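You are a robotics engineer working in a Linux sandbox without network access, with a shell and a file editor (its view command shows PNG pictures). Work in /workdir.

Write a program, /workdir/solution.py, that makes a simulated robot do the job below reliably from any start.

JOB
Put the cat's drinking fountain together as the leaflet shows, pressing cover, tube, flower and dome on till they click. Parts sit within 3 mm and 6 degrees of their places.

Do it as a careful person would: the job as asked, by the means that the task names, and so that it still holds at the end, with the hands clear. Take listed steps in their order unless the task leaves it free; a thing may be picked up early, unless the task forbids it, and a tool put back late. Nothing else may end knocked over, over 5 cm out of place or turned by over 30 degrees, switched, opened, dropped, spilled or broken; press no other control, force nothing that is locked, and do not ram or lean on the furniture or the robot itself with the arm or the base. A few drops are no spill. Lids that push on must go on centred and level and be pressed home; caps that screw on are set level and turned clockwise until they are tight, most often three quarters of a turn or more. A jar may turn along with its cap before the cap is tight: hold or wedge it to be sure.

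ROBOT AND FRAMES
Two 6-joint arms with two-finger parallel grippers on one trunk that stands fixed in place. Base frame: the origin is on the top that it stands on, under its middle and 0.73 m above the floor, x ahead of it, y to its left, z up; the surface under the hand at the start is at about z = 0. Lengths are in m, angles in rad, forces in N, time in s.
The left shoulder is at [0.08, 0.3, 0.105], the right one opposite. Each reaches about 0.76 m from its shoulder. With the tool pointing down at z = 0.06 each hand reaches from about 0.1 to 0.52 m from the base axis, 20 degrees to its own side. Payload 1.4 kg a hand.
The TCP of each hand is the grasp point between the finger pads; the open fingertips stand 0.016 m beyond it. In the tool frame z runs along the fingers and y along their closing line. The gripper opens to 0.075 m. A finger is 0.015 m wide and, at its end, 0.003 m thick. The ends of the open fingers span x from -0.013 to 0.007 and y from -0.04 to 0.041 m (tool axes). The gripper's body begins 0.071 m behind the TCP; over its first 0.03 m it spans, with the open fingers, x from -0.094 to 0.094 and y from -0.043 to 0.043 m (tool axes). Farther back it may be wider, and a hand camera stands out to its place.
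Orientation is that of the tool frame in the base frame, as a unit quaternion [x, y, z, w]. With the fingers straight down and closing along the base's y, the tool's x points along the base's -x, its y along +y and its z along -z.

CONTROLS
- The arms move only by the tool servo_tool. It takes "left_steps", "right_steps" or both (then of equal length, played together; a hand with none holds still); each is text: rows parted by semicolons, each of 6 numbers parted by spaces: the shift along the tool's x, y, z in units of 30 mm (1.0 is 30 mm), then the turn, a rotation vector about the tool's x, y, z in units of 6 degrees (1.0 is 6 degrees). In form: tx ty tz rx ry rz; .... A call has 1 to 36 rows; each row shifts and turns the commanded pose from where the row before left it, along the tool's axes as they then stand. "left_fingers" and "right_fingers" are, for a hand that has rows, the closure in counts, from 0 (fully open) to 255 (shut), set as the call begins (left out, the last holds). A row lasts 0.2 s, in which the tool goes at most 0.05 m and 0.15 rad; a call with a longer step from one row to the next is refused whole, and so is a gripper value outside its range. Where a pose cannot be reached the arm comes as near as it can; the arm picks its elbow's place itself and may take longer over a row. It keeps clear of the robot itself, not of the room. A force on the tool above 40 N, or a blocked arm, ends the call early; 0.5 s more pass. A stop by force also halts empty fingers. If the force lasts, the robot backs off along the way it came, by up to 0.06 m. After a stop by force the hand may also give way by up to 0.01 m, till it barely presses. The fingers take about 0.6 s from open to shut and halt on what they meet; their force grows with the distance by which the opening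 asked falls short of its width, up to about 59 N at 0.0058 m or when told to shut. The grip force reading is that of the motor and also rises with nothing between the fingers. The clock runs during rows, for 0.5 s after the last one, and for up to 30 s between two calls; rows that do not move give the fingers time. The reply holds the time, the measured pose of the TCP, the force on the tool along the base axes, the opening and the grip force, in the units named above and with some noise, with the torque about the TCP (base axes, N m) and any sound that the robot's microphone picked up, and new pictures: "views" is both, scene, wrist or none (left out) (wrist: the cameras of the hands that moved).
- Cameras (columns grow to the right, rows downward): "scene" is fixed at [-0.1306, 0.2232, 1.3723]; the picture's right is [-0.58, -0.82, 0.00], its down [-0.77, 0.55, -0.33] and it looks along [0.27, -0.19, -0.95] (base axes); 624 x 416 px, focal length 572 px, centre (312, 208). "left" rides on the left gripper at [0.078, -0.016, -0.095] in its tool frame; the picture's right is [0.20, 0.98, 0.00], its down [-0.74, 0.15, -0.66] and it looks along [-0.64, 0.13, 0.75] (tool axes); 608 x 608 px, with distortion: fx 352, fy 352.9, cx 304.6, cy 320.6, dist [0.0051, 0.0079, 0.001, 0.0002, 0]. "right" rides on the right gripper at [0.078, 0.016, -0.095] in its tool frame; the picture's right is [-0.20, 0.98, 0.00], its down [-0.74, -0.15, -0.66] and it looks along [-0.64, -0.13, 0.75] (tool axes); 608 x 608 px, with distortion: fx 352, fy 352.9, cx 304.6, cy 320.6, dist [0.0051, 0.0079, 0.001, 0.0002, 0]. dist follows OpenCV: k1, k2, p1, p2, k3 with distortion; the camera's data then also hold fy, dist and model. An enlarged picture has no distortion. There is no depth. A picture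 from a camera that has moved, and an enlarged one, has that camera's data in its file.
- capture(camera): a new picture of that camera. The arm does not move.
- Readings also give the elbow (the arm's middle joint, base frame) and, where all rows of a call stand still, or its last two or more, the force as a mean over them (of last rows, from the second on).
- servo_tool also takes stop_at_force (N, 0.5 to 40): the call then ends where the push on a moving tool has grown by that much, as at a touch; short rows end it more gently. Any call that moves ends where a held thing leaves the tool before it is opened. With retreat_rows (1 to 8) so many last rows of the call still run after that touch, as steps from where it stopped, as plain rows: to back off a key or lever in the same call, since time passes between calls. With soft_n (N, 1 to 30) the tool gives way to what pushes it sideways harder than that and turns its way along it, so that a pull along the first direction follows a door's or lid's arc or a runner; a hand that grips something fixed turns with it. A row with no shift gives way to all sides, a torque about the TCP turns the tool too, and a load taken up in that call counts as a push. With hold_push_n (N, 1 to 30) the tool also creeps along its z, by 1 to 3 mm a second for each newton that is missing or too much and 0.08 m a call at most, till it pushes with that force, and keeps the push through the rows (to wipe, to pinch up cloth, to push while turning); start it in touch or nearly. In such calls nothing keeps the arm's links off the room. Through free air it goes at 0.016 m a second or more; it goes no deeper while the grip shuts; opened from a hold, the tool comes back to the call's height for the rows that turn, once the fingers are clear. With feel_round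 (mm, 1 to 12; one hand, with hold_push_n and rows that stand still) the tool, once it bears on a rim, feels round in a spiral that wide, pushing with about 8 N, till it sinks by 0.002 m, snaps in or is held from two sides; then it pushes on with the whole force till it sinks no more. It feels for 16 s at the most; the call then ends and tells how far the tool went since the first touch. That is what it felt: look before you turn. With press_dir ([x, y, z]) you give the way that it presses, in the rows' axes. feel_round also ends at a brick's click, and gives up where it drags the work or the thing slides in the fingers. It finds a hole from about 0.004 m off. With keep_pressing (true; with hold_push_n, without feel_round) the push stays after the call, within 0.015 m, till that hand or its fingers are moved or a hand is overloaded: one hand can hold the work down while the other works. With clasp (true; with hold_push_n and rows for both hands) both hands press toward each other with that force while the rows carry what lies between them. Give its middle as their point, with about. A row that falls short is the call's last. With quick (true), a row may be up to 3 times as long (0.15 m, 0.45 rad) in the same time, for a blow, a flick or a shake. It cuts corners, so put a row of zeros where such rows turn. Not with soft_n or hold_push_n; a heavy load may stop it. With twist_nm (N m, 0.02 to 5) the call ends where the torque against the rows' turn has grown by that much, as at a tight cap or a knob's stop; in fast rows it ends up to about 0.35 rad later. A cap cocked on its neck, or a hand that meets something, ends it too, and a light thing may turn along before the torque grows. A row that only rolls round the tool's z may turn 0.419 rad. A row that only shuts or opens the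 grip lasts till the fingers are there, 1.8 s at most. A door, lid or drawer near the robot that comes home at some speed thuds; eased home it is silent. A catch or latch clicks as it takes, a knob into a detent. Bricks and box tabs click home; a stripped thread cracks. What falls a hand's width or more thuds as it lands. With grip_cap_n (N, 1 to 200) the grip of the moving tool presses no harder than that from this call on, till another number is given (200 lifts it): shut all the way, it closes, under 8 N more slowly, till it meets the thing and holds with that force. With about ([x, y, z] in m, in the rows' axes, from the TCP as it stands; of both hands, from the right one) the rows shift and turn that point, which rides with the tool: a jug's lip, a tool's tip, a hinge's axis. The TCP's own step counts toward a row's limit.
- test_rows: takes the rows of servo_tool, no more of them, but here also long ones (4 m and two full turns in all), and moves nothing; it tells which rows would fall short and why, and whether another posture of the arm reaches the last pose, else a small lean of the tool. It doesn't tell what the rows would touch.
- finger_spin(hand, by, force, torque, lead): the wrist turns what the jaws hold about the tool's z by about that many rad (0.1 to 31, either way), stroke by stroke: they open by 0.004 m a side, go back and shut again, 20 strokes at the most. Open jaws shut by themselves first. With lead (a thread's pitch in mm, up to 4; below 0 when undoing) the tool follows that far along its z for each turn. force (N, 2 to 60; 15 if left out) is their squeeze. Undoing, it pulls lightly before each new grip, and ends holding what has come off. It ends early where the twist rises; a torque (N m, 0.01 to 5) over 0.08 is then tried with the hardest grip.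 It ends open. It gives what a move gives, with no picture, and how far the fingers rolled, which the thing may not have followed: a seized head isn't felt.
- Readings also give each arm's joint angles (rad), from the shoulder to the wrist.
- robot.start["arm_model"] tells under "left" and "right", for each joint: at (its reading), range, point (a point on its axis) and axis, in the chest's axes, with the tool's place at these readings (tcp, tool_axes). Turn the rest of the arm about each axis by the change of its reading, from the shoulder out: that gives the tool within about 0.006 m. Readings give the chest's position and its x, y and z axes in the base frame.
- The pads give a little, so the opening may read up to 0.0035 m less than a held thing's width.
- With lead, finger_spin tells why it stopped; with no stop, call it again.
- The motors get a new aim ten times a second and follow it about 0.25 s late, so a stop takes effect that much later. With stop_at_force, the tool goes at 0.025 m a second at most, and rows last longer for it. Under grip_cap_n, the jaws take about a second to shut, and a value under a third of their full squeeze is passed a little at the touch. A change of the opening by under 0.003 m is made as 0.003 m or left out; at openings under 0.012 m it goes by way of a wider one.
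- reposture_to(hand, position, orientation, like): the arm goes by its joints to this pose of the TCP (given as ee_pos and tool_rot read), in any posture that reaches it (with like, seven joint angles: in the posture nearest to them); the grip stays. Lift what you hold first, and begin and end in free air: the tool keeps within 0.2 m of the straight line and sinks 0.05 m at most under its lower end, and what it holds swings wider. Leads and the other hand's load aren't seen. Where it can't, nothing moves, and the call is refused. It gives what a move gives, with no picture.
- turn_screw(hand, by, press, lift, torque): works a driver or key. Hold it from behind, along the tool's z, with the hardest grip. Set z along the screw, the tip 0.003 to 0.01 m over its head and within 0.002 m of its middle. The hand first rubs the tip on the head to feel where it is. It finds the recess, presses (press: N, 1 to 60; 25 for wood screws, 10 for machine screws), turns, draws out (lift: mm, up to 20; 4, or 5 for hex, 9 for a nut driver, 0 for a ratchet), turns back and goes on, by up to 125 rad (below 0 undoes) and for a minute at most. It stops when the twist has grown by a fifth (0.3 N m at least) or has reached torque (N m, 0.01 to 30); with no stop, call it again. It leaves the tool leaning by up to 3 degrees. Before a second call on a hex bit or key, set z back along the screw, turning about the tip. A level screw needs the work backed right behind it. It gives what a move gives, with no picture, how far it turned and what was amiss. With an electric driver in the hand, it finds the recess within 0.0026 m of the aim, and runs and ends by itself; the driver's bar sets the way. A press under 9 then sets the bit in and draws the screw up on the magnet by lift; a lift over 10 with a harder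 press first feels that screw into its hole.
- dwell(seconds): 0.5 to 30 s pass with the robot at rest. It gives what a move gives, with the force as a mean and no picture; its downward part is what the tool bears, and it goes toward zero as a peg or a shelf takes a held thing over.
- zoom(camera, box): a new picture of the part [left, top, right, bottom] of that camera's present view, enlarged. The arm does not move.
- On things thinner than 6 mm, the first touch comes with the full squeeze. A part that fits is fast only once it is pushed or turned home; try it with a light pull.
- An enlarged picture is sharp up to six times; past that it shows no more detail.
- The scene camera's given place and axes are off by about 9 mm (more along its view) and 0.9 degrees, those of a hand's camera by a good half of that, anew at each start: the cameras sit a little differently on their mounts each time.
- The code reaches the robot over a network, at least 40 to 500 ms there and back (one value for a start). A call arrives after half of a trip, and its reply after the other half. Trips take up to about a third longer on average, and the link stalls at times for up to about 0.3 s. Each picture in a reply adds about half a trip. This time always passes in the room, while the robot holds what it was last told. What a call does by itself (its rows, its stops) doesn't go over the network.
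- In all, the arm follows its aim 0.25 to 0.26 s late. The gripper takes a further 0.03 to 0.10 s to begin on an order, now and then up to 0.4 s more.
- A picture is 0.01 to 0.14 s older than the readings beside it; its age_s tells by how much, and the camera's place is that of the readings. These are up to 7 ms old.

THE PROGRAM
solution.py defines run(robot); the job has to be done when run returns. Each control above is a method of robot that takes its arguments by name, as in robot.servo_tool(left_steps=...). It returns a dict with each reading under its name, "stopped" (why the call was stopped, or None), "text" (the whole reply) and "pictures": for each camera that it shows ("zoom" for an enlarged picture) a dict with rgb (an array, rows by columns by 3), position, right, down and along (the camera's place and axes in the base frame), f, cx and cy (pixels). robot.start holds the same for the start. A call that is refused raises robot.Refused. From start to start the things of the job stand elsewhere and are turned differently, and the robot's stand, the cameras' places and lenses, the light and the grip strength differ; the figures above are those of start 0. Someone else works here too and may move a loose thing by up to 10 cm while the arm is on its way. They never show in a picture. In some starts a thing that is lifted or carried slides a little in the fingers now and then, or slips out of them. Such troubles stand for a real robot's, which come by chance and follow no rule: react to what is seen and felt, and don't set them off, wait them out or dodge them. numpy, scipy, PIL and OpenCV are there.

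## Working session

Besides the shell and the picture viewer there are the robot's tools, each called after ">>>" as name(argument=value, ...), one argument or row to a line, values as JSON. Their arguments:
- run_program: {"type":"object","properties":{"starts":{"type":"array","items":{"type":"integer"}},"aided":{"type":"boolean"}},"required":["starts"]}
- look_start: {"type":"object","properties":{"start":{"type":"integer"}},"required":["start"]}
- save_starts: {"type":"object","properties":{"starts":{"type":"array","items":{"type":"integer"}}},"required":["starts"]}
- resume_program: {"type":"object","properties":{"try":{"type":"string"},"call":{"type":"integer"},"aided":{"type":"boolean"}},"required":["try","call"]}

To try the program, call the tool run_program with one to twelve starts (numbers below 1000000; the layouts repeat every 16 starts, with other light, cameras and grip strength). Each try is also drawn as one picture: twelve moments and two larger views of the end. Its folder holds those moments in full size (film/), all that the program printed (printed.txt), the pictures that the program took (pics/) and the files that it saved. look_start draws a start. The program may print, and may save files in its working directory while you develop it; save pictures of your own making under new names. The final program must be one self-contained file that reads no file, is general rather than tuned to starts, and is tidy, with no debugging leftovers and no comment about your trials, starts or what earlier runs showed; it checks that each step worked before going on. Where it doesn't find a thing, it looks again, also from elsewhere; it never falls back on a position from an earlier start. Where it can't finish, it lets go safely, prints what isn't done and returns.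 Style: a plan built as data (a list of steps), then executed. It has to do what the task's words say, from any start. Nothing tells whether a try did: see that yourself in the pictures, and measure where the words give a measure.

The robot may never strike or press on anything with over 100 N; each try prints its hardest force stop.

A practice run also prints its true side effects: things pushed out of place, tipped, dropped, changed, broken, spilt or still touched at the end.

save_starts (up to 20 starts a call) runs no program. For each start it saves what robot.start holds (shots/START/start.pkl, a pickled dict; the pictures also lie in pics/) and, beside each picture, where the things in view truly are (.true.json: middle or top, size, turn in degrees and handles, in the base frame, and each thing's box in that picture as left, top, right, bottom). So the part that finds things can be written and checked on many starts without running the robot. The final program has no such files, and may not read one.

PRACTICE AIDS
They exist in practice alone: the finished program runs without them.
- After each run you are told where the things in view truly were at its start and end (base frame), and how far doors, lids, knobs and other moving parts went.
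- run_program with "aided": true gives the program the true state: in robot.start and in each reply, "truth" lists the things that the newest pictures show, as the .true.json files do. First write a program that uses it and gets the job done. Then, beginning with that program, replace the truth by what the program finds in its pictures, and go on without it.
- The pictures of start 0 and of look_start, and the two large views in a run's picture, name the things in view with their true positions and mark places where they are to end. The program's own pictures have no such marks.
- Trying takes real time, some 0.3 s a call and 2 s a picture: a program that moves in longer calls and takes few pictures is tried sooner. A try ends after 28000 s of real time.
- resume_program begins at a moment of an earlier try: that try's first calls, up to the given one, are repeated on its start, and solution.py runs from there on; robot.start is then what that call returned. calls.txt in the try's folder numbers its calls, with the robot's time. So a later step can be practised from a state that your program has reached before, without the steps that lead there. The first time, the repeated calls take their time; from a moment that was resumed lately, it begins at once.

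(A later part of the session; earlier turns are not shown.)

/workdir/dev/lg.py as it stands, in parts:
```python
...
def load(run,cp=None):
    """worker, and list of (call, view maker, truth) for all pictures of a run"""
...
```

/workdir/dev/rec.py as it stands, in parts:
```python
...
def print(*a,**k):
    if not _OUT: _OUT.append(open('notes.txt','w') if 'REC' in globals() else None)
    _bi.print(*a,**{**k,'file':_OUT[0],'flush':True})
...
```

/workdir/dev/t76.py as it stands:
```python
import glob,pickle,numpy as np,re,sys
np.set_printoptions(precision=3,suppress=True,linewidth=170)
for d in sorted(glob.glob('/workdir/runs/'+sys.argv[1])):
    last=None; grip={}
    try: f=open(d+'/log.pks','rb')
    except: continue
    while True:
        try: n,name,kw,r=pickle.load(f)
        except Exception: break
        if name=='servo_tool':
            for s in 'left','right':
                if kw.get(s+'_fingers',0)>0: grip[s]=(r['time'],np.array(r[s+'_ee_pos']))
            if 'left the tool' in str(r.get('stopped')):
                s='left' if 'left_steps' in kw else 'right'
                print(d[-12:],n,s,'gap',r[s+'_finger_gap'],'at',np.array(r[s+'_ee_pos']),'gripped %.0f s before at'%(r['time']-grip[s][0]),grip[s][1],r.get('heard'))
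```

>>> run_program(
  starts=[144,146,147,149,151,152,153,154,156,157],
  aided=true,
)

```text
start 144: the program ran to its end; ended at 1725 s after 1068 calls; force stops 0; side effects: none; picture: runs/042_start144/film.png
truly, at the start (base frame, m): cordless pump middle [0.155, -0.083, 0.021], turned 130.0 degrees; impeller middle [0.284, -0.184, 0.021], turned -172.0 degrees; foam ring middle [0.152, -0.219, 0.016], turned 16.0 degrees; filter dish middle [0.441, 0.268, 0.022], turned 129.0 degrees; carbon filter middle [0.225, 0.333, 0.019], turned 41.0 degrees; carbon filter middle [0.234, -0.354, 0.019], turned -23.0 degrees; drinking plate middle [0.4, -0.225, 0.021], turned -90.0 degrees; impeller cover middle [0.191, -0.017, 0.021], turned -180.0 degrees; riser tube middle [0.23, -0.238, 0.017], turned 67.0 degrees; flower spout middle [0.181, 0.186, 0.022], turned 64.0 degrees; flower dome middle [0.226, -0.157, 0.018], turned 7.0 degrees; fountain leaflet middle [0.615, -0.164, 0.133], turned -91.0 degrees; fountain basin middle [0.375, -0.015, 0.047], turned -90.0 degrees; drying board middle [0.33, -0.015, 0.012], turned -90.0 degrees; linen napkin middle [0.568, -0.602, 0.131], its own corners [[0.735, -0.441, 0.132], [0.431, -0.437, 0.134], [0.413, -0.744, 0.131], [0.718, -0.749, 0.131]], 100% lying open
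truly, at the end (base frame, m): filter dish middle [0.376, -0.015, 0.072], turned 90.0 degrees; carbon filter middle [0.377, 0.023, 0.073], turned 90.0 degrees; drinking plate middle [0.375, -0.014, 0.09], turned -140.0 degrees; flower spout middle [0.376, -0.015, 0.12], turned -140.0 degrees; flower dome middle [0.376, -0.015, 0.134], turned -23.0 degrees; fountain leaflet middle [0.615, -0.164, 0.133], turned -91.0 degrees; fountain basin middle [0.375, -0.015, 0.047], turned -90.0 degrees; drying board middle [0.33, -0.015, 0.012], turned -90.0 degrees; linen napkin middle [0.568, -0.602, 0.131], its own corners [[0.735, -0.441, 0.132], [0.431, -0.437, 0.134], [0.413, -0.744, 0.131], [0.718, -0.749, 0.131]], 100% lying open
ENDED dome [] real 7171 cpu 240 rss 375

start 146: the program ran to its end; ended at 1892 s after 1001 calls; force stops 0; side effects: none; picture: runs/042_start146/film.png
truly, at the start (base frame, m): cordless pump middle [0.034, 0.127, 0.015], turned 12.0 degrees; impeller middle [0.255, 0.052, 0.021], turned -116.0 degrees; foam ring middle [0.222, -0.15, 0.019], turned -90.0 degrees; filter dish middle [0.456, 0.25, 0.022], turned -49.0 degrees; carbon filter middle [0.205, 0.331, 0.019], turned 77.0 degrees; carbon filter middle [0.202, -0.358, 0.019], turned -30.0 degrees; drinking plate middle [0.4, -0.225, 0.021], turned -90.0 degrees; impeller cover middle [0.222, -0.015, 0.021], turned -90.0 degrees; riser tube middle [0.142, -0.179, 0.008], turned -162.0 degrees; flower spout middle [0.124, 0.075, 0.013], turned 28.0 degrees; flower dome middle [0.336, -0.383, 0.018], turned 122.0 degrees; fountain leaflet middle [0.639, -0.169, 0.133], turned -92.0 degrees; fountain basin middle [0.375, -0.015, 0.047], turned -90.0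 degrees; drying board middle [0.33, -0.015, 0.012], turned -90.0 degrees; linen napkin middle [0.568, -0.602, 0.131], its own corners [[0.735, -0.441, 0.132], [0.431, -0.437, 0.134], [0.413, -0.744, 0.131], [0.718, -0.749, 0.131]], 100% lying open
truly, at the end (base frame, m): filter dish middle [0.374, -0.015, 0.072], turned -80.0 degrees; carbon filter middle [0.38, -0.052, 0.073], turned -80.0 degrees; carbon filter middle [0.366, 0.022, 0.073], turned 101.0 degrees; drinking plate middle [0.375, -0.014, 0.09], turned -50.0 degrees; riser tube middle [0.375, -0.015, 0.086], turned -61.0 degrees; flower spout middle [0.375, -0.015, 0.12], turned -60.0 degrees; flower dome middle [0.375, -0.015, 0.134], turned 153.0 degrees; fountain basin middle [0.375, -0.015, 0.047], turned -90.0 degrees; drying board middle [0.33, -0.015, 0.012], turned -90.0 degrees; fountain leaflet middle [0.639, -0.169, 0.133], turned -92.0 degrees; linen napkin middle [0.568, -0.602, 0.131], its own corners [[0.735, -0.441, 0.132], [0.431, -0.437, 0.134], [0.413, -0.744, 0.131], [0.718, -0.749, 0.131]], 100% lying open
ENDED dome [] real 7505 cpu 201 rss 370

start 147: the program ran to its end; ended at 1546 s after 878 calls; force stops 0; side effects: none; picture: runs/042_start147/film.png
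truly, at the start (base frame, m): cordless pump middle [0.075, 0.171, 0.015], turned 47.0 degrees; impeller middle [0.125, 0.062, 0.012], turned 122.0 degrees; foam ring middle [0.24, -0.167, 0.019], turned -74.0 degrees; filter dish middle [0.479, 0.226, 0.022], turned 22.0 degrees; carbon filter middle [0.285, 0.296, 0.019], turned 89.0 degrees; carbon filter middle [0.202, -0.323, 0.019], turned 75.0 degrees; drinking plate middle [0.4, -0.225, 0.021], turned -90.0 degrees; impeller cover middle [0.155, -0.119, 0.018], turned 124.0 degrees; riser tube middle [0.304, -0.349, 0.017], turned 25.0 degrees; flower dome middle [0.169, -0.193, 0.018], turned -71.0 degrees; fountain leaflet middle [0.638, -0.129, 0.133], turned -99.0 degrees; fountain basin middle [0.375, -0.015, 0.047], turned -90.0 degrees; drying board middle [0.33, -0.015, 0.012], turned -90.0 degrees; linen napkin middle [0.568, -0.602, 0.131], its own corners [[0.735, -0.441, 0.132], [0.431, -0.437, 0.134], [0.413, -0.744, 0.131], [0.718, -0.749, 0.131]], 100% lying open
truly, at the end (base frame, m): filter dish middle [0.375, -0.016, 0.072], turned 79.0 degrees; carbon filter middle [0.382, 0.021, 0.073], turned 79.0 degrees; drinking plate middle [0.375, -0.016, 0.09], turned -140.0 degrees; flower spout middle [0.375, -0.015, 0.12], turned 40.0 degrees; flower dome middle [0.375, -0.015, 0.134], turned -6.0 degrees; fountain basin middle [0.375, -0.015, 0.047], turned -90.0 degrees; drying board middle [0.33, -0.015, 0.012], turned -90.0 degrees; fountain leaflet middle [0.638, -0.129, 0.133], turned -99.0 degrees; linen napkin middle [0.568, -0.602, 0.131], its own corners [[0.735, -0.441, 0.132], [0.431, -0.437, 0.134], [0.413, -0.744, 0.131], [0.718, -0.749, 0.131]], 100% lying open
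ENDED dome [] real 6336 cpu 190 rss 374

start 149: the program ran to its end; ended at 1988 s after 1027 calls; force stops 0; side effects: none; picture: runs/042_start149/film.png
truly, at the start (base frame, m): cordless pump middle [0.167, 0.097, 0.024], turned 14.0 degrees; impeller middle [0.283, -0.151, 0.021], turned 81.0 degrees; foam ring middle [0.178, -0.138, 0.019], turned -99.0 degrees; filter dish middle [0.422, 0.281, 0.022], turned -80.0 degrees; carbon filter middle [0.243, 0.307, 0.019], turned 90.0 degrees; carbon filter middle [0.2, -0.337, 0.019], turned -178.0 degrees; drinking plate middle [0.4, -0.225, 0.021], turned -90.0 degrees; impeller cover middle [0.174, -0.061, 0.021], turned 106.0 degrees; flower dome middle [0.249, -0.025, 0.018], turned 167.0 degrees; fountain leaflet middle [0.64, -0.133, 0.133], turned -86.0 degrees; fountain basin middle [0.375, -0.015, 0.047], turned -90.0 degrees; drying board middle [0.33, -0.015, 0.012], turned -90.0 degrees; linen napkin middle [0.568, -0.602, 0.131], its own corners [[0.735, -0.441, 0.132], [0.431, -0.437, 0.134], [0.413, -0.744, 0.131], [0.718, -0.749, 0.131]], 100% lying open
truly, at the end (base frame, m): filter dish middle [0.374, -0.015, 0.072], turned -100.0 degrees; carbon filter middle [0.381, 0.023, 0.073], turned 80.0 degrees; drinking plate middle [0.374, -0.016, 0.09], turned -60.0 degrees; riser tube middle [0.375, -0.015, 0.086], turned 23.0 degrees; flower spout middle [0.375, -0.015, 0.12], turned -50.0 degrees; flower dome middle [0.375, -0.015, 0.134], turned 119.0 degrees; fountain basin middle [0.375, -0.015, 0.047], turned -90.0 degrees; drying board middle [0.33, -0.015, 0.012], turned -90.0 degrees; fountain leaflet middle [0.64, -0.133, 0.133], turned -86.0 degrees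; linen napkin middle [0.568, -0.602, 0.131], its own corners [[0.735, -0.441, 0.132], [0.431, -0.437, 0.134], [0.413, -0.744, 0.131], [0.718, -0.749, 0.131]], 100% lying open
ENDED dome [] real 8028 cpu 256 rss 369

start 151: the program ran to its end; ended at 2188 s after 1128 calls; force stops 0; side effects: none; picture: runs/042_start151/film.png
truly, at the start (base frame, m): cordless pump middle [0.222, 0.11, 0.024], turned -90.0 degrees; impeller middle [0.113, 0.12, 0.012], turned 50.0 degrees; foam ring middle [0.21, -0.201, 0.019], turned 113.0 degrees; filter dish middle [0.466, 0.216, 0.022], turned -25.0 degrees; carbon filter middle [0.216, 0.31, 0.019], turned 101.0 degrees; carbon filter middle [0.207, -0.328, 0.019], turned 61.0 degrees; drinking plate middle [0.4, -0.225, 0.021], turned -90.0 degrees; impeller cover middle [0.071, -0.083, 0.012], turned 69.0 degrees; riser tube middle [0.251, -0.078, 0.017], turned -65.0 degrees; flower spout middle [0.156, 0.202, 0.019], turned -161.0 degrees; flower dome middle [0.367, -0.363, 0.018], turned -180.0 degrees; fountain leaflet middle [0.63, -0.128, 0.133], turned -89.0 degrees; fountain basin middle [0.375, -0.015, 0.047], turned -90.0 degrees; drying board middle [0.33, -0.015, 0.012], turned -90.0 degrees; linen napkin middle [0.568, -0.602, 0.131], its own corners [[0.735, -0.441, 0.132], [0.431, -0.437, 0.134], [0.413, -0.744, 0.131], [0.718, -0.749, 0.131]], 100% lying open; hub leaflet middle [0.61, -0.309, -0.207], turned -180.0 degrees
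truly, at the end (base frame, m): filter dish middle [0.375, -0.015, 0.072], turned -100.0 degrees; carbon filter middle [0.369, -0.05, 0.073], turned -99.0 degrees; drinking plate middle [0.375, -0.015, 0.09], turned 0.0 degrees; riser tube middle [0.375, -0.015, 0.086], turned -11.0 degrees; flower spout middle [0.375, -0.015, 0.12], turned -80.0 degrees; flower dome middle [0.375, -0.015, 0.134], turned -140.0 degrees; fountain basin middle [0.375, -0.015, 0.047], turned -90.0 degrees; drying board middle [0.33, -0.015, 0.012], turned -90.0 degrees; fountain leaflet middle [0.63, -0.128, 0.133], turned -89.0 degrees; linen napkin middle [0.568, -0.602, 0.131], its own corners [[0.735, -0.441, 0.132], [0.431, -0.437, 0.134], [0.413, -0.744, 0.131], [0.718, -0.749, 0.131]], 100% lying open
ENDED dome [] real 8685 cpu 244 rss 374

start 152: the program ran to its end; ended at 1864 s after 957 calls; force stops 0; side effects: none; picture: runs/042_start152/film.png
truly, at the start (base frame, m): cordless pump middle [0.222, 0.089, 0.024], turned 73.0 degrees; foam ring middle [0.262, -0.242, 0.019], turned 171.0 degrees; filter dish middle [0.442, 0.267, 0.022], turned 2.0 degrees; carbon filter middle [0.228, 0.335, 0.019], turned 142.0 degrees; carbon filter middle [0.154, -0.344, 0.017], turned -177.0 degrees; drinking plate middle [0.4, -0.225, 0.021], turned -90.0 degrees; impeller cover middle [0.157, 0.066, 0.018], turned 21.0 degrees; riser tube middle [0.15, 0.219, 0.008], turned -178.0 degrees; flower spout middle [0.18, -0.033, 0.022], turned 21.0 degrees; flower dome middle [0.324, -0.35, 0.018], turned 167.0 degrees; fountain basin middle [0.375, -0.015, 0.047], turned -90.0 degrees; drying board middle [0.33, -0.015, 0.012], turned -90.0 degrees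; fountain leaflet middle [0.656, -0.092, 0.133], turned -100.0 degrees; linen napkin middle [0.568, -0.602, 0.131], its own corners [[0.735, -0.441, 0.132], [0.431, -0.437, 0.134], [0.413, -0.744, 0.131], [0.718, -0.749, 0.131]], 100% lying open; hub leaflet middle [0.61, -0.309, -0.207], turned -180.0 degrees; badge stand leaflet middle [0.175, -0.309, -0.207], turned -180.0 degrees
truly, at the end (base frame, m): filter dish middle [0.375, -0.015, 0.072], turned -101.0 degrees; carbon filter middle [0.368, -0.052, 0.073], turned -101.0 degrees; drinking plate middle [0.375, -0.016, 0.09], turned -150.0 degrees; riser tube middle [0.375, -0.015, 0.086], turned 130.0 degrees; flower spout middle [0.375, -0.015, 0.12], turned -59.0 degrees; flower dome middle [0.375, -0.015, 0.134], turned -93.0 degrees; fountain basin middle [0.375, -0.015, 0.047], turned -90.0 degrees; drying board middle [0.33, -0.015, 0.012], turned -90.0 degrees; linen napkin middle [0.568, -0.602, 0.131], its own corners [[0.735, -0.441, 0.132], [0.431, -0.437, 0.134], [0.413, -0.744, 0.131], [0.718, -0.749, 0.131]], 100% lying open; fountain leaflet middle [0.656, -0.092, 0.133], turned -100.0 degrees; badge stand leaflet middle [0.175, -0.309, -0.207], turned -180.0 degrees
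ENDED dome [] real 7560 cpu 230 rss 376

start 153: the program ran to its end; ended at 1328 s after 788 calls; force stops 0; side effects: none; picture: runs/042_start153/film.png
truly, at the start (base frame, m): cordless pump middle [0.135, 0.124, 0.015], turned -121.0 degrees; impeller middle [0.242, 0.067, 0.021], turned 162.0 degrees; filter dish middle [0.443, 0.241, 0.022], turned 123.0 degrees; carbon filter middle [0.202, 0.346, 0.019], turned 120.0 degrees; carbon filter middle [0.191, -0.26, 0.019], turned -175.0 degrees; drinking plate middle [0.4, -0.225, 0.021], turned -90.0 degrees; impeller cover middle [0.222, -0.015, 0.021], turned -90.0 degrees; riser tube middle [0.122, -0.133, 0.008], turned -98.0 degrees; flower spout middle [0.257, 0.183, 0.022], turned 35.0 degrees; flower dome middle [0.169, -0.011, 0.018], turned 101.0 degrees; fountain basin middle [0.375, -0.015, 0.047], turned -90.0 degrees; fountain leaflet middle [0.65, -0.127, 0.133], turned -84.0 degrees; drying board middle [0.33, -0.015, 0.012], turned -90.0 degrees; linen napkin middle [0.568, -0.602, 0.131], its own corners [[0.735, -0.441, 0.132], [0.431, -0.437, 0.134], [0.413, -0.744, 0.131], [0.718, -0.749, 0.131]], 100% lying open; hub leaflet middle [0.61, -0.309, -0.207], turned -180.0 degrees; badge stand leaflet middle [0.175, -0.309, -0.207], turned -180.0 degrees
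truly, at the end (base frame, m): filter dish middle [0.375, -0.015, 0.072], turned 100.0 degrees; carbon filter middle [0.381, -0.05, 0.073], turned -80.0 degrees; drinking plate middle [0.375, -0.015, 0.09], turned 0.0 degrees; riser tube middle [0.375, -0.014, 0.086], turned -36.0 degrees; flower spout middle [0.375, -0.014, 0.12], turned 70.0 degrees; flower dome middle [0.375, -0.014, 0.134], turned 80.0 degrees; fountain basin middle [0.375, -0.015, 0.047], turned -90.0 degrees; drying board middle [0.33, -0.015, 0.012], turned -90.0 degrees; linen napkin middle [0.568, -0.602, 0.131], its own corners [[0.735, -0.441, 0.132], [0.431, -0.437, 0.134], [0.413, -0.744, 0.131], [0.718, -0.749, 0.131]], 100% lying open; fountain leaflet middle [0.65, -0.127, 0.133], turned -84.0 degrees; badge stand leaflet middle [0.175, -0.309, -0.207], turned -180.0 degrees
ENDED dome [] real 5617 cpu 178 rss 372

start 154: the program ran to its end; ended at 1488 s after 860 calls; force stops 0; side effects: none; picture: runs/042_start154/film.png
truly, at the start (base frame, m): cordless pump middle [0.355, 0.346, 0.024], turned -73.0 degrees; impeller middle [0.17, 0.122, 0.021], turned -68.0 degrees; foam ring middle [0.23, -0.159, 0.019], turned -114.0 degrees; filter dish middle [0.398, 0.19, 0.022], turned -90.0 degrees; carbon filter middle [0.243, 0.307, 0.019], turned 90.0 degrees; carbon filter middle [0.3, -0.374, 0.019], turned -90.0 degrees; drinking plate middle [0.4, -0.225, 0.021], turned -90.0 degrees; impeller cover middle [0.25, -0.054, 0.021], turned 149.0 degrees; riser tube middle [0.136, -0.109, 0.008], turned -31.0 degrees; flower spout middle [0.183, 0.208, 0.022], turned -23.0 degrees; flower dome middle [0.165, -0.39, 0.014], turned 15.0 degrees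; fountain basin middle [0.375, -0.015, 0.047], turned -90.0 degrees; drying board middle [0.33, -0.015, 0.012], turned -90.0 degrees; fountain leaflet middle [0.664, -0.116, 0.133], turned -80.0 degrees; linen napkin middle [0.568, -0.602, 0.131], its own corners [[0.735, -0.441, 0.132], [0.431, -0.437, 0.134], [0.413, -0.744, 0.131], [0.718, -0.749, 0.131]], 100% lying open
truly, at the end (base frame, m): cordless pump middle [0.375, -0.016, 0.032], turned -135.0 degrees; filter dish middle [0.374, -0.015, 0.072], turned -80.0 degrees; carbon filter middle [0.368, 0.022, 0.073], turned 100.0 degrees; drinking plate middle [0.374, -0.016, 0.09], turned -150.0 degrees; riser tube middle [0.375, -0.016, 0.086], turned -59.0 degrees; flower spout middle [0.375, -0.016, 0.12], turned 10.0 degrees; flower dome middle [0.375, -0.016, 0.134], turned 177.0 degrees; fountain basin middle [0.375, -0.015, 0.047], turned -90.0 degrees; drying board middle [0.33, -0.015, 0.012], turned -90.0 degrees; linen napkin middle [0.568, -0.602, 0.131], its own corners [[0.735, -0.441, 0.132], [0.431, -0.437, 0.134], [0.413, -0.744, 0.131], [0.718, -0.749, 0.131]], 100% lying open; fountain leaflet middle [0.664, -0.116, 0.133], turned -80.0 degrees
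ENDED dome [] real 6010 cpu 201 rss 374

start 156: the program ran to its end; ended at 1896 s after 1084 calls; force stops 0; side effects: none; picture: runs/042_start156/film.png
truly, at the start (base frame, m): cordless pump middle [0.181, 0.048, 0.024], turned -53.0 degrees; impeller middle [0.108, 0.162, 0.012], turned -45.0 degrees; foam ring middle [0.196, -0.137, 0.019], turned 9.0 degrees; filter dish middle [0.5, 0.186, 0.021], turned -172.0 degrees; carbon filter middle [0.243, 0.307, 0.019], turned 90.0 degrees; carbon filter middle [0.243, -0.337, 0.019], turned -90.0 degrees; drinking plate middle [0.4, -0.225, 0.021], turned -90.0 degrees; impeller cover middle [0.187, -0.028, 0.021], turned -168.0 degrees; riser tube middle [0.21, -0.223, 0.017], turned -60.0 degrees; flower spout middle [0.305, 0.195, 0.022], turned -111.0 degrees; flower dome middle [0.093, -0.107, 0.009], turned -24.0 degrees; fountain leaflet middle [0.633, -0.16, 0.133], turned -90.0 degrees; fountain basin middle [0.375, -0.015, 0.047], turned -90.0 degrees; drying board middle [0.33, -0.015, 0.012], turned -90.0 degrees; linen napkin middle [0.568, -0.602, 0.131], its own corners [[0.735, -0.441, 0.132], [0.431, -0.437, 0.134], [0.413, -0.744, 0.131], [0.718, -0.749, 0.131]], 100% lying open
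truly, at the end (base frame, m): filter dish middle [0.375, -0.015, 0.072], turned 100.0 degrees; carbon filter middle [0.369, 0.021, 0.073], turned 99.0 degrees; drinking plate middle [0.376, -0.016, 0.09], turned -89.0 degrees; riser tube middle [0.375, -0.016, 0.086], turned 159.0 degrees; flower spout middle [0.375, -0.016, 0.12], turned 90.0 degrees; flower dome middle [0.375, -0.016, 0.134], turned 66.0 degrees; fountain basin middle [0.375, -0.015, 0.047], turned -90.0 degrees; drying board middle [0.33, -0.015, 0.012], turned -90.0 degrees; fountain leaflet middle [0.633, -0.16, 0.133], turned -90.0 degrees; linen napkin middle [0.568, -0.602, 0.131], its own corners [[0.735, -0.441, 0.132], [0.431, -0.437, 0.134], [0.413, -0.744, 0.131], [0.718, -0.749, 0.131]], 100% lying open
ENDED dome [] real 7296 cpu 225 rss 370

start 157: the program ran to its end; ended at 1732 s after 893 calls; force stops 0; side effects: none; picture: runs/042_start157/film.png
truly, at the start (base frame, m): cordless pump middle [0.177, -0.084, 0.024], turned -174.0 degrees; impeller middle [0.204, 0.073, 0.021], turned 167.0 degrees; foam ring middle [0.182, -0.169, 0.019], turned -9.0 degrees; filter dish middle [0.446, 0.218, 0.022], turned -7.0 degrees; carbon filter middle [0.257, 0.267, 0.019], turned -10.0 degrees; carbon filter middle [0.243, -0.337, 0.019], turned -90.0 degrees; drinking plate middle [0.4, -0.225, 0.021], turned -90.0 degrees; impeller cover middle [0.108, 0.194, 0.012], turned -30.0 degrees; riser tube middle [0.262, -0.193, 0.017], turned -9.0 degrees; flower spout middle [0.266, 0.133, 0.022], turned 94.0 degrees; flower dome middle [0.2, -0.251, 0.018], turned -118.0 degrees; fountain leaflet middle [0.605, -0.138, 0.133], turned -89.0 degrees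; fountain basin middle [0.375, -0.015, 0.047], turned -90.0 degrees; drying board middle [0.33, -0.015, 0.012], turned -90.0 degrees; linen napkin middle [0.568, -0.602, 0.131], its own corners [[0.735, -0.441, 0.132], [0.431, -0.437, 0.134], [0.413, -0.744, 0.131], [0.718, -0.749, 0.131]], 100% lying open
truly, at the end (base frame, m): filter dish middle [0.374, -0.015, 0.072], turned -100.0 degrees; carbon filter middle [0.379, 0.021, 0.073], turned 81.0 degrees; drinking plate middle [0.374, -0.015, 0.09], turned -112.0 degrees; flower spout middle [0.375, -0.015, 0.12], turned -140.0 degrees; flower dome middle [0.375, -0.015, 0.134], turned -178.0 degrees; fountain basin middle [0.375, -0.015, 0.047], turned -90.0 degrees; fountain leaflet middle [0.605, -0.138, 0.133], turned -89.0 degrees; drying board middle [0.33, -0.015, 0.012], turned -90.0 degrees; linen napkin middle [0.568, -0.602, 0.131], its own corners [[0.735, -0.441, 0.132], [0.431, -0.437, 0.134], [0.413, -0.744, 0.131], [0.718, -0.749, 0.131]], 100% lying open
ENDED dome [] real 6977 cpu 199 rss 371
```

```bash
cd /workdir; for d in runs/042_*; do echo "== $d $(grep -h GAUGE $d/notes.txt | cut -c1-20 | tr '\n' ' ') snaps $(grep -c snap $d/notes.txt) $(grep -h ' STEP ' $d/notes.txt | awk '{t=substr($2,2); printf "%s:%d ", substr($4,1,4), t-p; p=t}')"; grep -n "^[a-z ]*: \|missing\|thud" $d/notes.txt | cut -c1-150; done; cd dev; python t76.py '042*' | grep -v "gripped 0 s"
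```

```text
== runs/042_start144 GAUGE 1.66 up True [  snaps 4 surv:85 pump:136 impe:73 cove:91 foam:287 tube:456 dish:74 firs:154 seco:87 plat:67 flow:95 dome:115 
120:foam ring: the right arm's move ended early (None)
== runs/042_start146 GAUGE 0.60 up False   snaps 4 surv:101 pump:125 impe:85 cove:104 foam:231 tube:431 dish:79 firs:159 seco:245 plat:96 flow:117 dome:114 
150:foam ring: the right arm cannot reach where it should go
298:first filter: the right arm's move ended early (None)
342:second filter: the filter is no longer where it was
== runs/042_start147 GAUGE 0.21 up False   snaps 4 surv:99 pump:115 impe:106 cove:81 foam:77 tube:447 dish:85 firs:80 seco:140 plat:94 flow:119 dome:98 
194:tube: the left arm's move ended early (None)
== runs/042_start149 GAUGE 0.38 up False   snaps 4 surv:116 pump:123 impe:79 cove:98 foam:343 tube:449 dish:93 firs:127 seco:140 plat:92 flow:209 dome:113 
210:foam ring: the foam ring does not go onto its seat
== runs/042_start151 GAUGE 0.28 up False   snaps 4 surv:106 pump:100 impe:136 cove:108 foam:116 tube:646 dish:160 firs:256 seco:240 plat:100 flow:130 dome:85 
209:tube: the right arm's push ended early (None)
225:tube: the right arm's push ended early (None)
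308:dish: the dish has slipped out of the fingers
423:second filter: the left arm cannot reach where it should go
== runs/042_start152 GAUGE 1.56 up True [  snaps 4 surv:110 pump:97 impe:79 cove:117 foam:115 tube:454 dish:106 firs:155 seco:176 plat:181 flow:102 dome:166 
291:first filter: the left camera finds no place to look from
369:plate: the plate has slipped out of the fingers
== runs/042_start153 GAUGE 1.68 up True [  snaps 4 surv:93 pump:97 impe:53 cove:86 foam:61 tube:333 dish:90 firs:101 seco:120 plat:88 flow:113 dome:89 
== runs/042_start154 GAUGE 1.75 up True [  snaps 4 surv:92 pump:110 impe:71 cove:148 foam:180 tube:352 dish:78 firs:77 seco:92 plat:84 flow:97 dome:102 
78:cover: the cover is no longer where it was
162:foam ring: the right arm cannot reach where it should go
== runs/042_start156 GAUGE 0.08 up False   snaps 4 surv:93 pump:119 impe:139 cove:93 foam:88 tube:659 dish:93 firs:89 seco:178 plat:115 flow:124 dome:101 
== runs/042_start157 GAUGE 0.41 up False   snaps 4 surv:111 pump:124 impe:94 cove:156 foam:77 tube:510 dish:106 firs:89 seco:109 plat:100 flow:144 dome:106 
042_start151 649 left gap 0.0 at [0.464 0.213 0.058] gripped 3 s before at [0.465 0.214 0.038] None
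042_start152 747 right gap 0.0098 at [ 0.413 -0.21   0.162] gripped 12 s before at [ 0.399 -0.223  0.04 ] None
```

```bash
cd /workdir/dev; cat > t78.py <<'E'
# last seen truth of every part
import glob,pickle,numpy as np,sys
Zs={'cordless pump':.032,'impeller':.041,'impeller cover':.055,'foam ring':.033,'riser tube':.086,'filter dish':.072,'drinking plate':.090,'flower spout':.120,'flower dome':.134}
for d in sorted(glob.glob('/workdir/runs/'+sys.argv[1])):
    T={}; f=open(d+'/log.pks','rb'); F=[]
    while True:
        try: n,name,kw,r=pickle.load(f)
        except Exception: break
        ts=r.get('truth') or []
        for t in ts: T[t['name']]=t
        fs=[t for t in ts if t['name']=='carbon filter' and t['centre'][2]>.06]
        if len(fs)==2: F=fs
    b=np.array(T['fountain basin']['centre'])
    print(d[-3:],*['%s %s/%d'%(k.split()[-1][:4],','.join('%.0f'%x for x in (np.array(T[k]['centre'])-[*b[:2],z])*1e3),T[k]['tilt']) for k,z in Zs.items()],'filters',[(round(np.linalg.norm((np.array(t['centre'])-b)[:2])*1e3),t['centre'][2],t['tilt'],(t.get('turn',t.get('yaw'))-T['filter dish'].get('turn',T['filter dish'].get('yaw'))+90)%180-90) for t in F])
print(T['filter dish'])
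E
python t78.py '042*'
```

```text
144 pump 1,0,0/0 impe 1,0,0/0 cove 1,0,0/0 ring 0,0,0/0 tube 1,0,0/0 dish 1,0,0/0 plat 0,1,0/0 spou 1,0,0/0 dome 1,0,0/0 filters [(38, 0.073, 0, 0.0), (37, 0.073, 0, 0.0)]
146 pump 0,0,0/0 impe -1,1,0/0 cove 0,0,0/0 ring -1,0,0/0 tube 0,0,0/0 dish -1,0,0/0 plat 0,1,0/0 spou 0,0,0/0 dome 0,0,0/0 filters [(37, 0.073, 0, 0.0), (38, 0.073, 0, 1.0)]
147 pump 0,0,0/0 impe 0,0,0/0 cove 0,0,0/0 ring -1,0,0/0 tube 0,0,0/0 dish 0,-1,0/0 plat 0,-1,0/0 spou 0,0,0/0 dome 0,0,0/0 filters [(37, 0.073, 0, 0.0), (39, 0.073, 0, 1.0)]
149 pump 0,0,0/0 impe 0,0,0/0 cove 0,0,0/0 ring 0,0,0/0 tube 0,0,0/0 dish -1,0,0/0 plat -1,-1,0/0 spou 0,0,0/0 dome 0,0,0/0 filters [(38, 0.073, 0, 0.0), (37, 0.073, 0, -1.0)]
151 pump 0,0,0/0 impe 0,0,0/0 cove 0,0,0/0 ring 0,-1,0/0 tube 0,0,0/0 dish 0,0,0/0 plat 0,0,0/0 spou 0,0,0/0 dome 0,0,0/0 filters [(36, 0.073, 0, 1.0), (38, 0.073, 0, 0.0)]
152 pump 0,0,0/0 impe 0,-1,0/0 cove 0,0,0/0 ring 0,-1,0/0 tube 0,0,0/0 dish 0,0,0/0 plat 0,-1,0/0 spou 0,0,0/0 dome 0,0,0/0 filters [(38, 0.073, 0, 0.0), (38, 0.073, 0, 1.0)]
153 pump 0,1,0/0 impe 0,0,0/0 cove 0,1,0/0 ring 0,0,0/0 tube 0,1,0/0 dish 0,0,0/0 plat 0,0,0/0 spou 0,1,0/0 dome 0,1,0/0 filters [(36, 0.073, 0, 0.0), (37, 0.073, 0, 0.0)]
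154 pump 0,-1,0/0 impe 0,-1,0/0 cove 0,-1,0/0 ring 0,0,0/0 tube 0,-1,0/0 dish -1,0,0/0 plat -1,-1,0/0 spou 0,-1,0/0 dome 0,-1,0/0 filters [(38, 0.073, 0, 0.0), (37, 0.073, 0, -1.0)]
156 pump 0,-1,0/0 impe 0,0,0/0 cove 0,-1,0/0 ring 0,-1,0/0 tube 0,-1,0/0 dish 0,0,0/0 plat 1,-1,0/0 spou 0,-1,0/0 dome 0,-1,0/0 filters [(36, 0.073, 0, -1.0), (36, 0.073, 0, 0.0)]
157 pump 0,0,0/0 impe 0,0,0/0 cove 0,0,0/0 ring -1,0,0/0 tube 0,0,0/0 dish -1,0,0/0 plat -1,0,0/0 spou 0,0,0/0 dome 0,0,0/0 filters [(36, 0.073, 0, 1.0), (37, 0.073, 0, -1.0)]
{'name': 'filter dish', 'centre': [0.374, -0.015, 0.072], 'size': [0.167, 0.167, 0.025], 'yaw': -100.0, 'tilt': 0, 'foot_top_z': [0.059, 0.084]}
```

View /workdir/runs/042_start151/film.png

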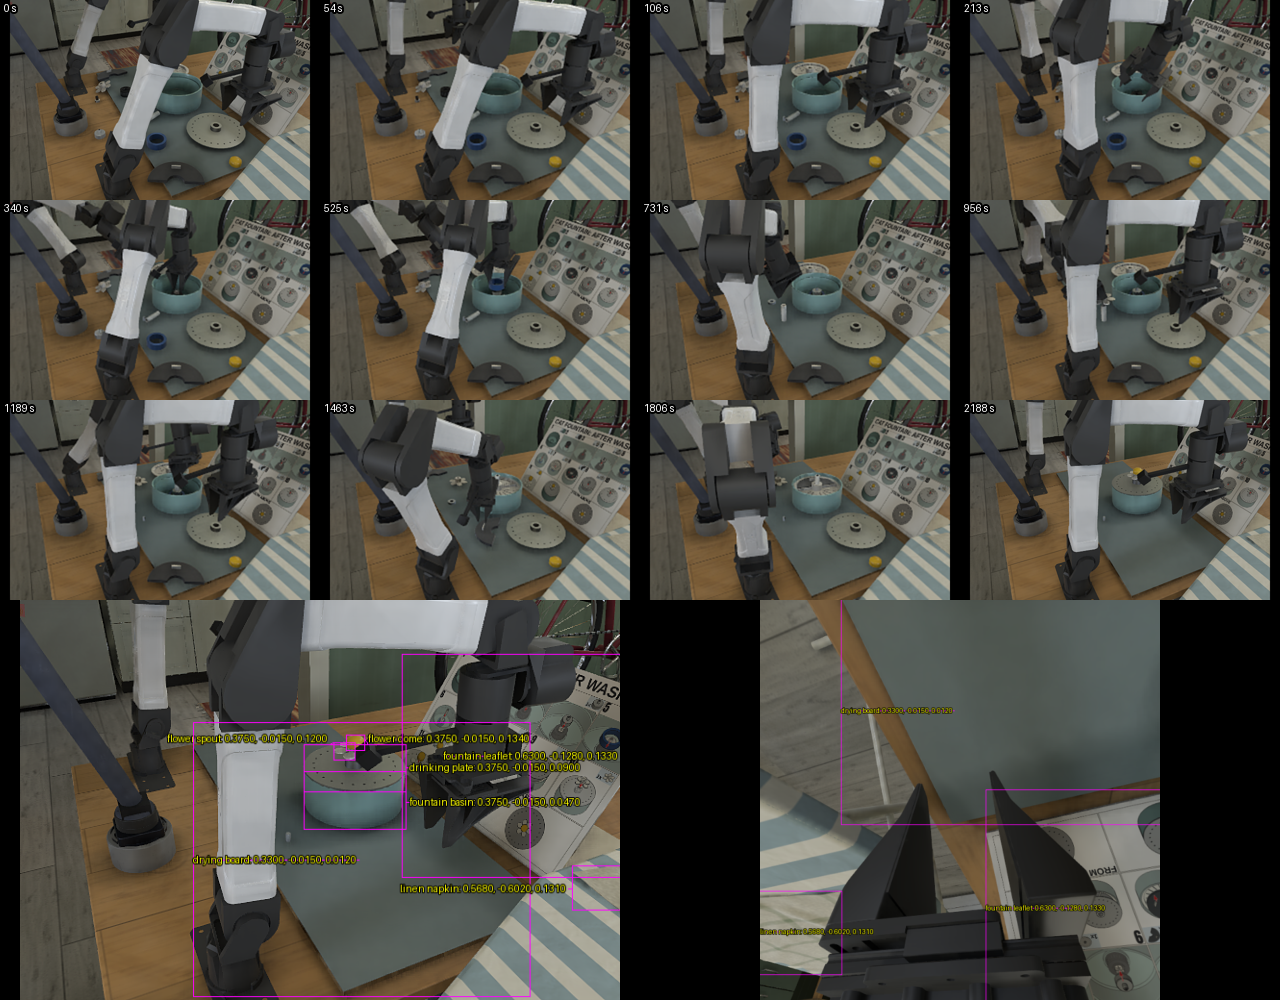

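```bash
cd /workdir; f(){ sed -n "$2p" runs/042_start$1/notes.txt | grep -v " test \| compare " | cut -c1-${3:-150}; echo; }; f 144 108,128 230; f 146 140,153; f 154 152,165; f 151 203,227 220; f 151 415,425;  f 152 286,293; f 147 190,195 230; f 146 294,299 230
```

```text
CHECKPOINT cover call 233
#239 t395 inspect foam ring sup 0.90 n293 err[-1.7  0.7  3.1] tilt 12.3/13 pic 41
#257 t425 cut ["right hand out of reach, approached as far as the arm can: row 2 (row 2: the arm would meet the robot's body; short by 0.008 m and 0.035 rad)"]
#258 t425 take foam ring sup 0.91 n338 err[-0.1  0.   1.9] tilt 12.8/13 pic 42 [ 1.7 -0.7 -1.1 -0.4 -0.5 -0.1]
#259 t426 cut ["right hand out of reach, approached as far as the arm can: row 1 (row 1: the arm would meet the robot's body; short by 0.008 m and 0.0 rad)"]
foam ring: the right arm's move ended early (None)
#265 t439 inspect cover sup 0.73 n374 err[ 1.5 -1.7  0.4] tilt 0.5/0 pic 43
#265 t439 fountain [ 1.4 -4.2 -0. ]
#272 t457 inspect foam ring sup 0.87 n273 err[ 0.8 -1.1  1.6] tilt 12.7/13 pic 44
#285 t481 take foam ring sup 0.92 n338 err[-2.1 -1.   2.3] tilt 12.2/13 pic 45 [-2.9 -0.   0.7 -0.6  0.5 -0.1]
#290 t488 reached [ 1.  -0.2  0.8  0.1 -0.4 -0.1]

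#299 t548 miss [0.8 0.7 1.9 0.  0.3 0.1]
#302 t552 measure [ 0.1 -0.3 -0.2 -0.1  0.1 -0. ] to home [ 1.9  2.3 48.1  2.9 -3.   0.1]
#302 t552 miss [-0.  -0.1 -0.  -0.2  0.1  0. ]
#303 t556 entered [-1.3 -2.1 15.1 -0.4  0.6 -0. ] [-3.8, -2.1, 0.1]
#304 t556 grip foam ring sup 0.85 n261 err[ 2.3 -0.3 -0.3] tilt 11.2/11 pic 63 [ -2.3  -0.2   1.4   0.3 -11.5  -0.8]
#306 t556 measure [-0.4  0.9  0.8  0.1 -0.1  0. ] to home [ 0.3  0.2 14.9  6.8 -8.6  0.8]
foam ring: the right arm cannot reach where it should go
#309 t561 grip foam ring sup 0.89 n303 err[ 2.1 -0.7 -0.3] tilt 12.8/13 pic 66 [-0.8  0.1  1.4  0.2 -1.6 -0.5]
#315 t572 inspect cover sup 0.84 n188 err[ 3.6 -1.9  1.7] tilt 0.2/0 pic 67
#315 t572 fountain [0.5 0.5 0. ]

#309 t530 measure [ 0.5  1.3  0.3 -0.1  0.  -0. ] to home [ 2.4  1.6 53.6  4.1 -5.5 -0. ]
#317 t546 measure [ 0.2 -0.8 -0.7  0.   0.   0. ] to home [ 1.1  1.2 45.7  2.4 -2.6 -0.1]
#317 t546 miss [ 0.3  0.6  2.5  0.1 -0.   0.1]
#318 t549 entered [-2.3 -2.  14.5 -0.8  1.  -0.1] [-4.2, -4.8, -1.9]
#319 t549 grip foam ring sup 0.86 n277 err[-0.  -0.3  0.9] tilt 12.0/12 pic 70 [ -4.   -0.    0.4   0.3 -13.1  -1.2]
#321 t549 measure [-0.5 -0.4  1.2 -0.  -0.  -0. ] to home [ 0.3  0.1 15.2  7.1 -9.4  1.4]
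foam ring: the right arm cannot reach where it should go
#325 t556 grip foam ring sup 0.90 n312 err[-0.1 -1.5  0.4] tilt 12.6/12 pic 73 [ 1.7  0.   0.4 -0.1  4.4 -0.6]
#331 t566 inspect cover sup 0.78 n160 err[ 1.1 -1.1  1.4] tilt 0.4/0 pic 74
#331 t566 fountain [ 1.2 -2.4  0. ]

#399 t757 take flower sup 0.69 n308 err[-0.2  1.   1.2] tilt 23.4/23 pic 92 [-0.4  2.3 -1.8  0.1 -1.  -0.3]
#402 t764 cut ['right hand out of reach, approached as far as the arm can: row 1 (row 1: the arm would meet the other arm; short by 0.005 m and 0.0 rad)']
#403 t765 cut ['right hand out of reach, approached as far as the arm can: row 1 (row 1: the arm would meet the other arm; short by 0.003 m and 0.0 rad)']
tube: the right arm's push ended early (None)
#409 t781 inspect cover sup 0.82 n354 err[ 1.7 -0.7  0.9] tilt 0.5/0 pic 93
#409 t781 fountain [0.  0.8 0. ]
#415 t793 inspect tube sup 0.78 n199 err[ 0.7 -0.4  0.1] tilt 0.2/180 pic 94
#421 t804 inspect flower sup 0.68 n287 err[ 0.5 -0.2  2.2] tilt 22.7/23 pic 95
#446 t851 take flower sup 0.68 n269 err[-0.1  0.5  1.1] tilt 23.2/23 pic 96 [-0.6  0.8 -1.1  0.7 -0.5  0.2]
#451 t861 cut ['right hand out of reach, approached as far as the arm can: row 1 (row 1: the arm would meet the other arm; short by 0.004 m and 0.017 rad)']
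tube: the right arm's push ended early (None)
#457 t874 inspect cover sup 0.83 n352 err[-0.1  0.6  1.3] tilt 0.4/0 pic 97
#457 t874 fountain [-1.7  2.2  0. ]

#866 t1664 grip filter sup 0.75 n104 err[-161.9  289.1  -32.1] tilt 1.1/0 pic 184 [ 0.1  0.8  0.5 -0.3 -0.5 -0.3]
#869 t1670 grip filter sup 0.73 n103 err[ 21.5 157.7 -21.1] tilt 1.2/0 pic 185 [ 0.6 -1.2 -0.3  0.7  0.3  0.2]
#881 t1691 inspect filter sup 0.60 n145 err[ 19.7 157.6 -53.4] tilt 0.5/0 pic 186
#886 t1703 take filter sup 0.55 n115 err[ 20.1 157.8 -54.3] tilt 0.8/0 pic 187 [ 0.4  0.2 -0.9  0.3  0.2 -0.2]
#890 t1710 reached [-0.1  0.4 -0.9  0.1  0.2 -0.1]
#891 t1713 gap 0.0032
#893 t1714 grip filter sup 0.58 n91 err[ 21.6 156.5 -34.7] tilt 1.1/0 pic 188 [ 0.1  1.   2.   0.5  0.2 -0.3]
#899 t1736 grip filter sup 0.51 n94 err[-0.1 -0.1  1.1] tilt 4.1/1 pic 189 [-1.8  0.  -1.2 -0.2 -3.7  1.3]
second filter: the left arm cannot reach where it should go
#900 t1736 grip filter sup 0.50 n94 err[ 0.2 -0.2  0.9] tilt 4.9/1 pic 190 [-0.4 -0.1  0.4  0.1 -0.8  0.6]
#906 t1754 inspect dish sup 0.69 n152 err[1.5 1.  0.7] tilt 0.3/0 pic 191

#576 t1127 gap 0.0035
#578 t1128 grip filter sup 0.79 n89 err[ 0.1 -1.6  1.6] tilt 0.9/1 pic 124 [-2.4  0.8  2.9 -1.4 -0.5 -0.6]
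#582 t1142 grip filter sup 0.77 n93 err[-0.5  2.1 -0.5] tilt 3.6/3 pic 125 [-1.7 -0.6  5.2  2.  -2.6  1. ]
first filter: the left camera finds no place to look from
#590 t1154 grip filter sup 0.79 n90 err[0.8 0.1 0.5] tilt 0.9/1 pic 126 [ 0.6 -0.6 -0.6  1.   0.1  0.3]

#386 t674 set [ 0.2  0.3 -0.5 -0.2 -0.2  0.1] [-1.2, -2.1, 1.3]
#391 t681 gauge l pic 88 0.64/210 0.75/130 0.1732 elev 28.788 [-1.9 -2.8  2.8 -0.6 -0.2 -0.2]
#394 t685 gauge r pic 89 0.66/159 0.93/94 0.5344 elev 41.8932 [ 0.3 -0.3  2.2  0.1 -0.3  0.1]
#396 t690 cut ['left hand out of reach, approached as far as the arm can: row 13 (row 13: the arm would meet the other arm; short by 0.005 m and 0.035 rad)']
tube: the left arm's move ended early (None)
#402 t704 inspect cover sup 0.77 n358 err[-0.7 -0.4  1.8] tilt 0.1/0 pic 90

   truth [([0.374, -0.014, 0.072], 0)]
CHECKPOINT dish call 621
#627 t1169 inspect filter sup 0.62 n134 err[-1.5 -2.2  1.1] tilt 1.1/0 pic 137
#630 t1176 cut ["right hand out of reach, approached as far as the arm can: row 18 (row 18: the arm would meet the robot's body; short by 0.005 m and 0.105 rad)"]
first filter: the right arm's move ended early (None)
#638 t1196 inspect dish sup 0.74 n438 err[ 1.4  0.8 -0.1] tilt 0.2/0 pic 138
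```

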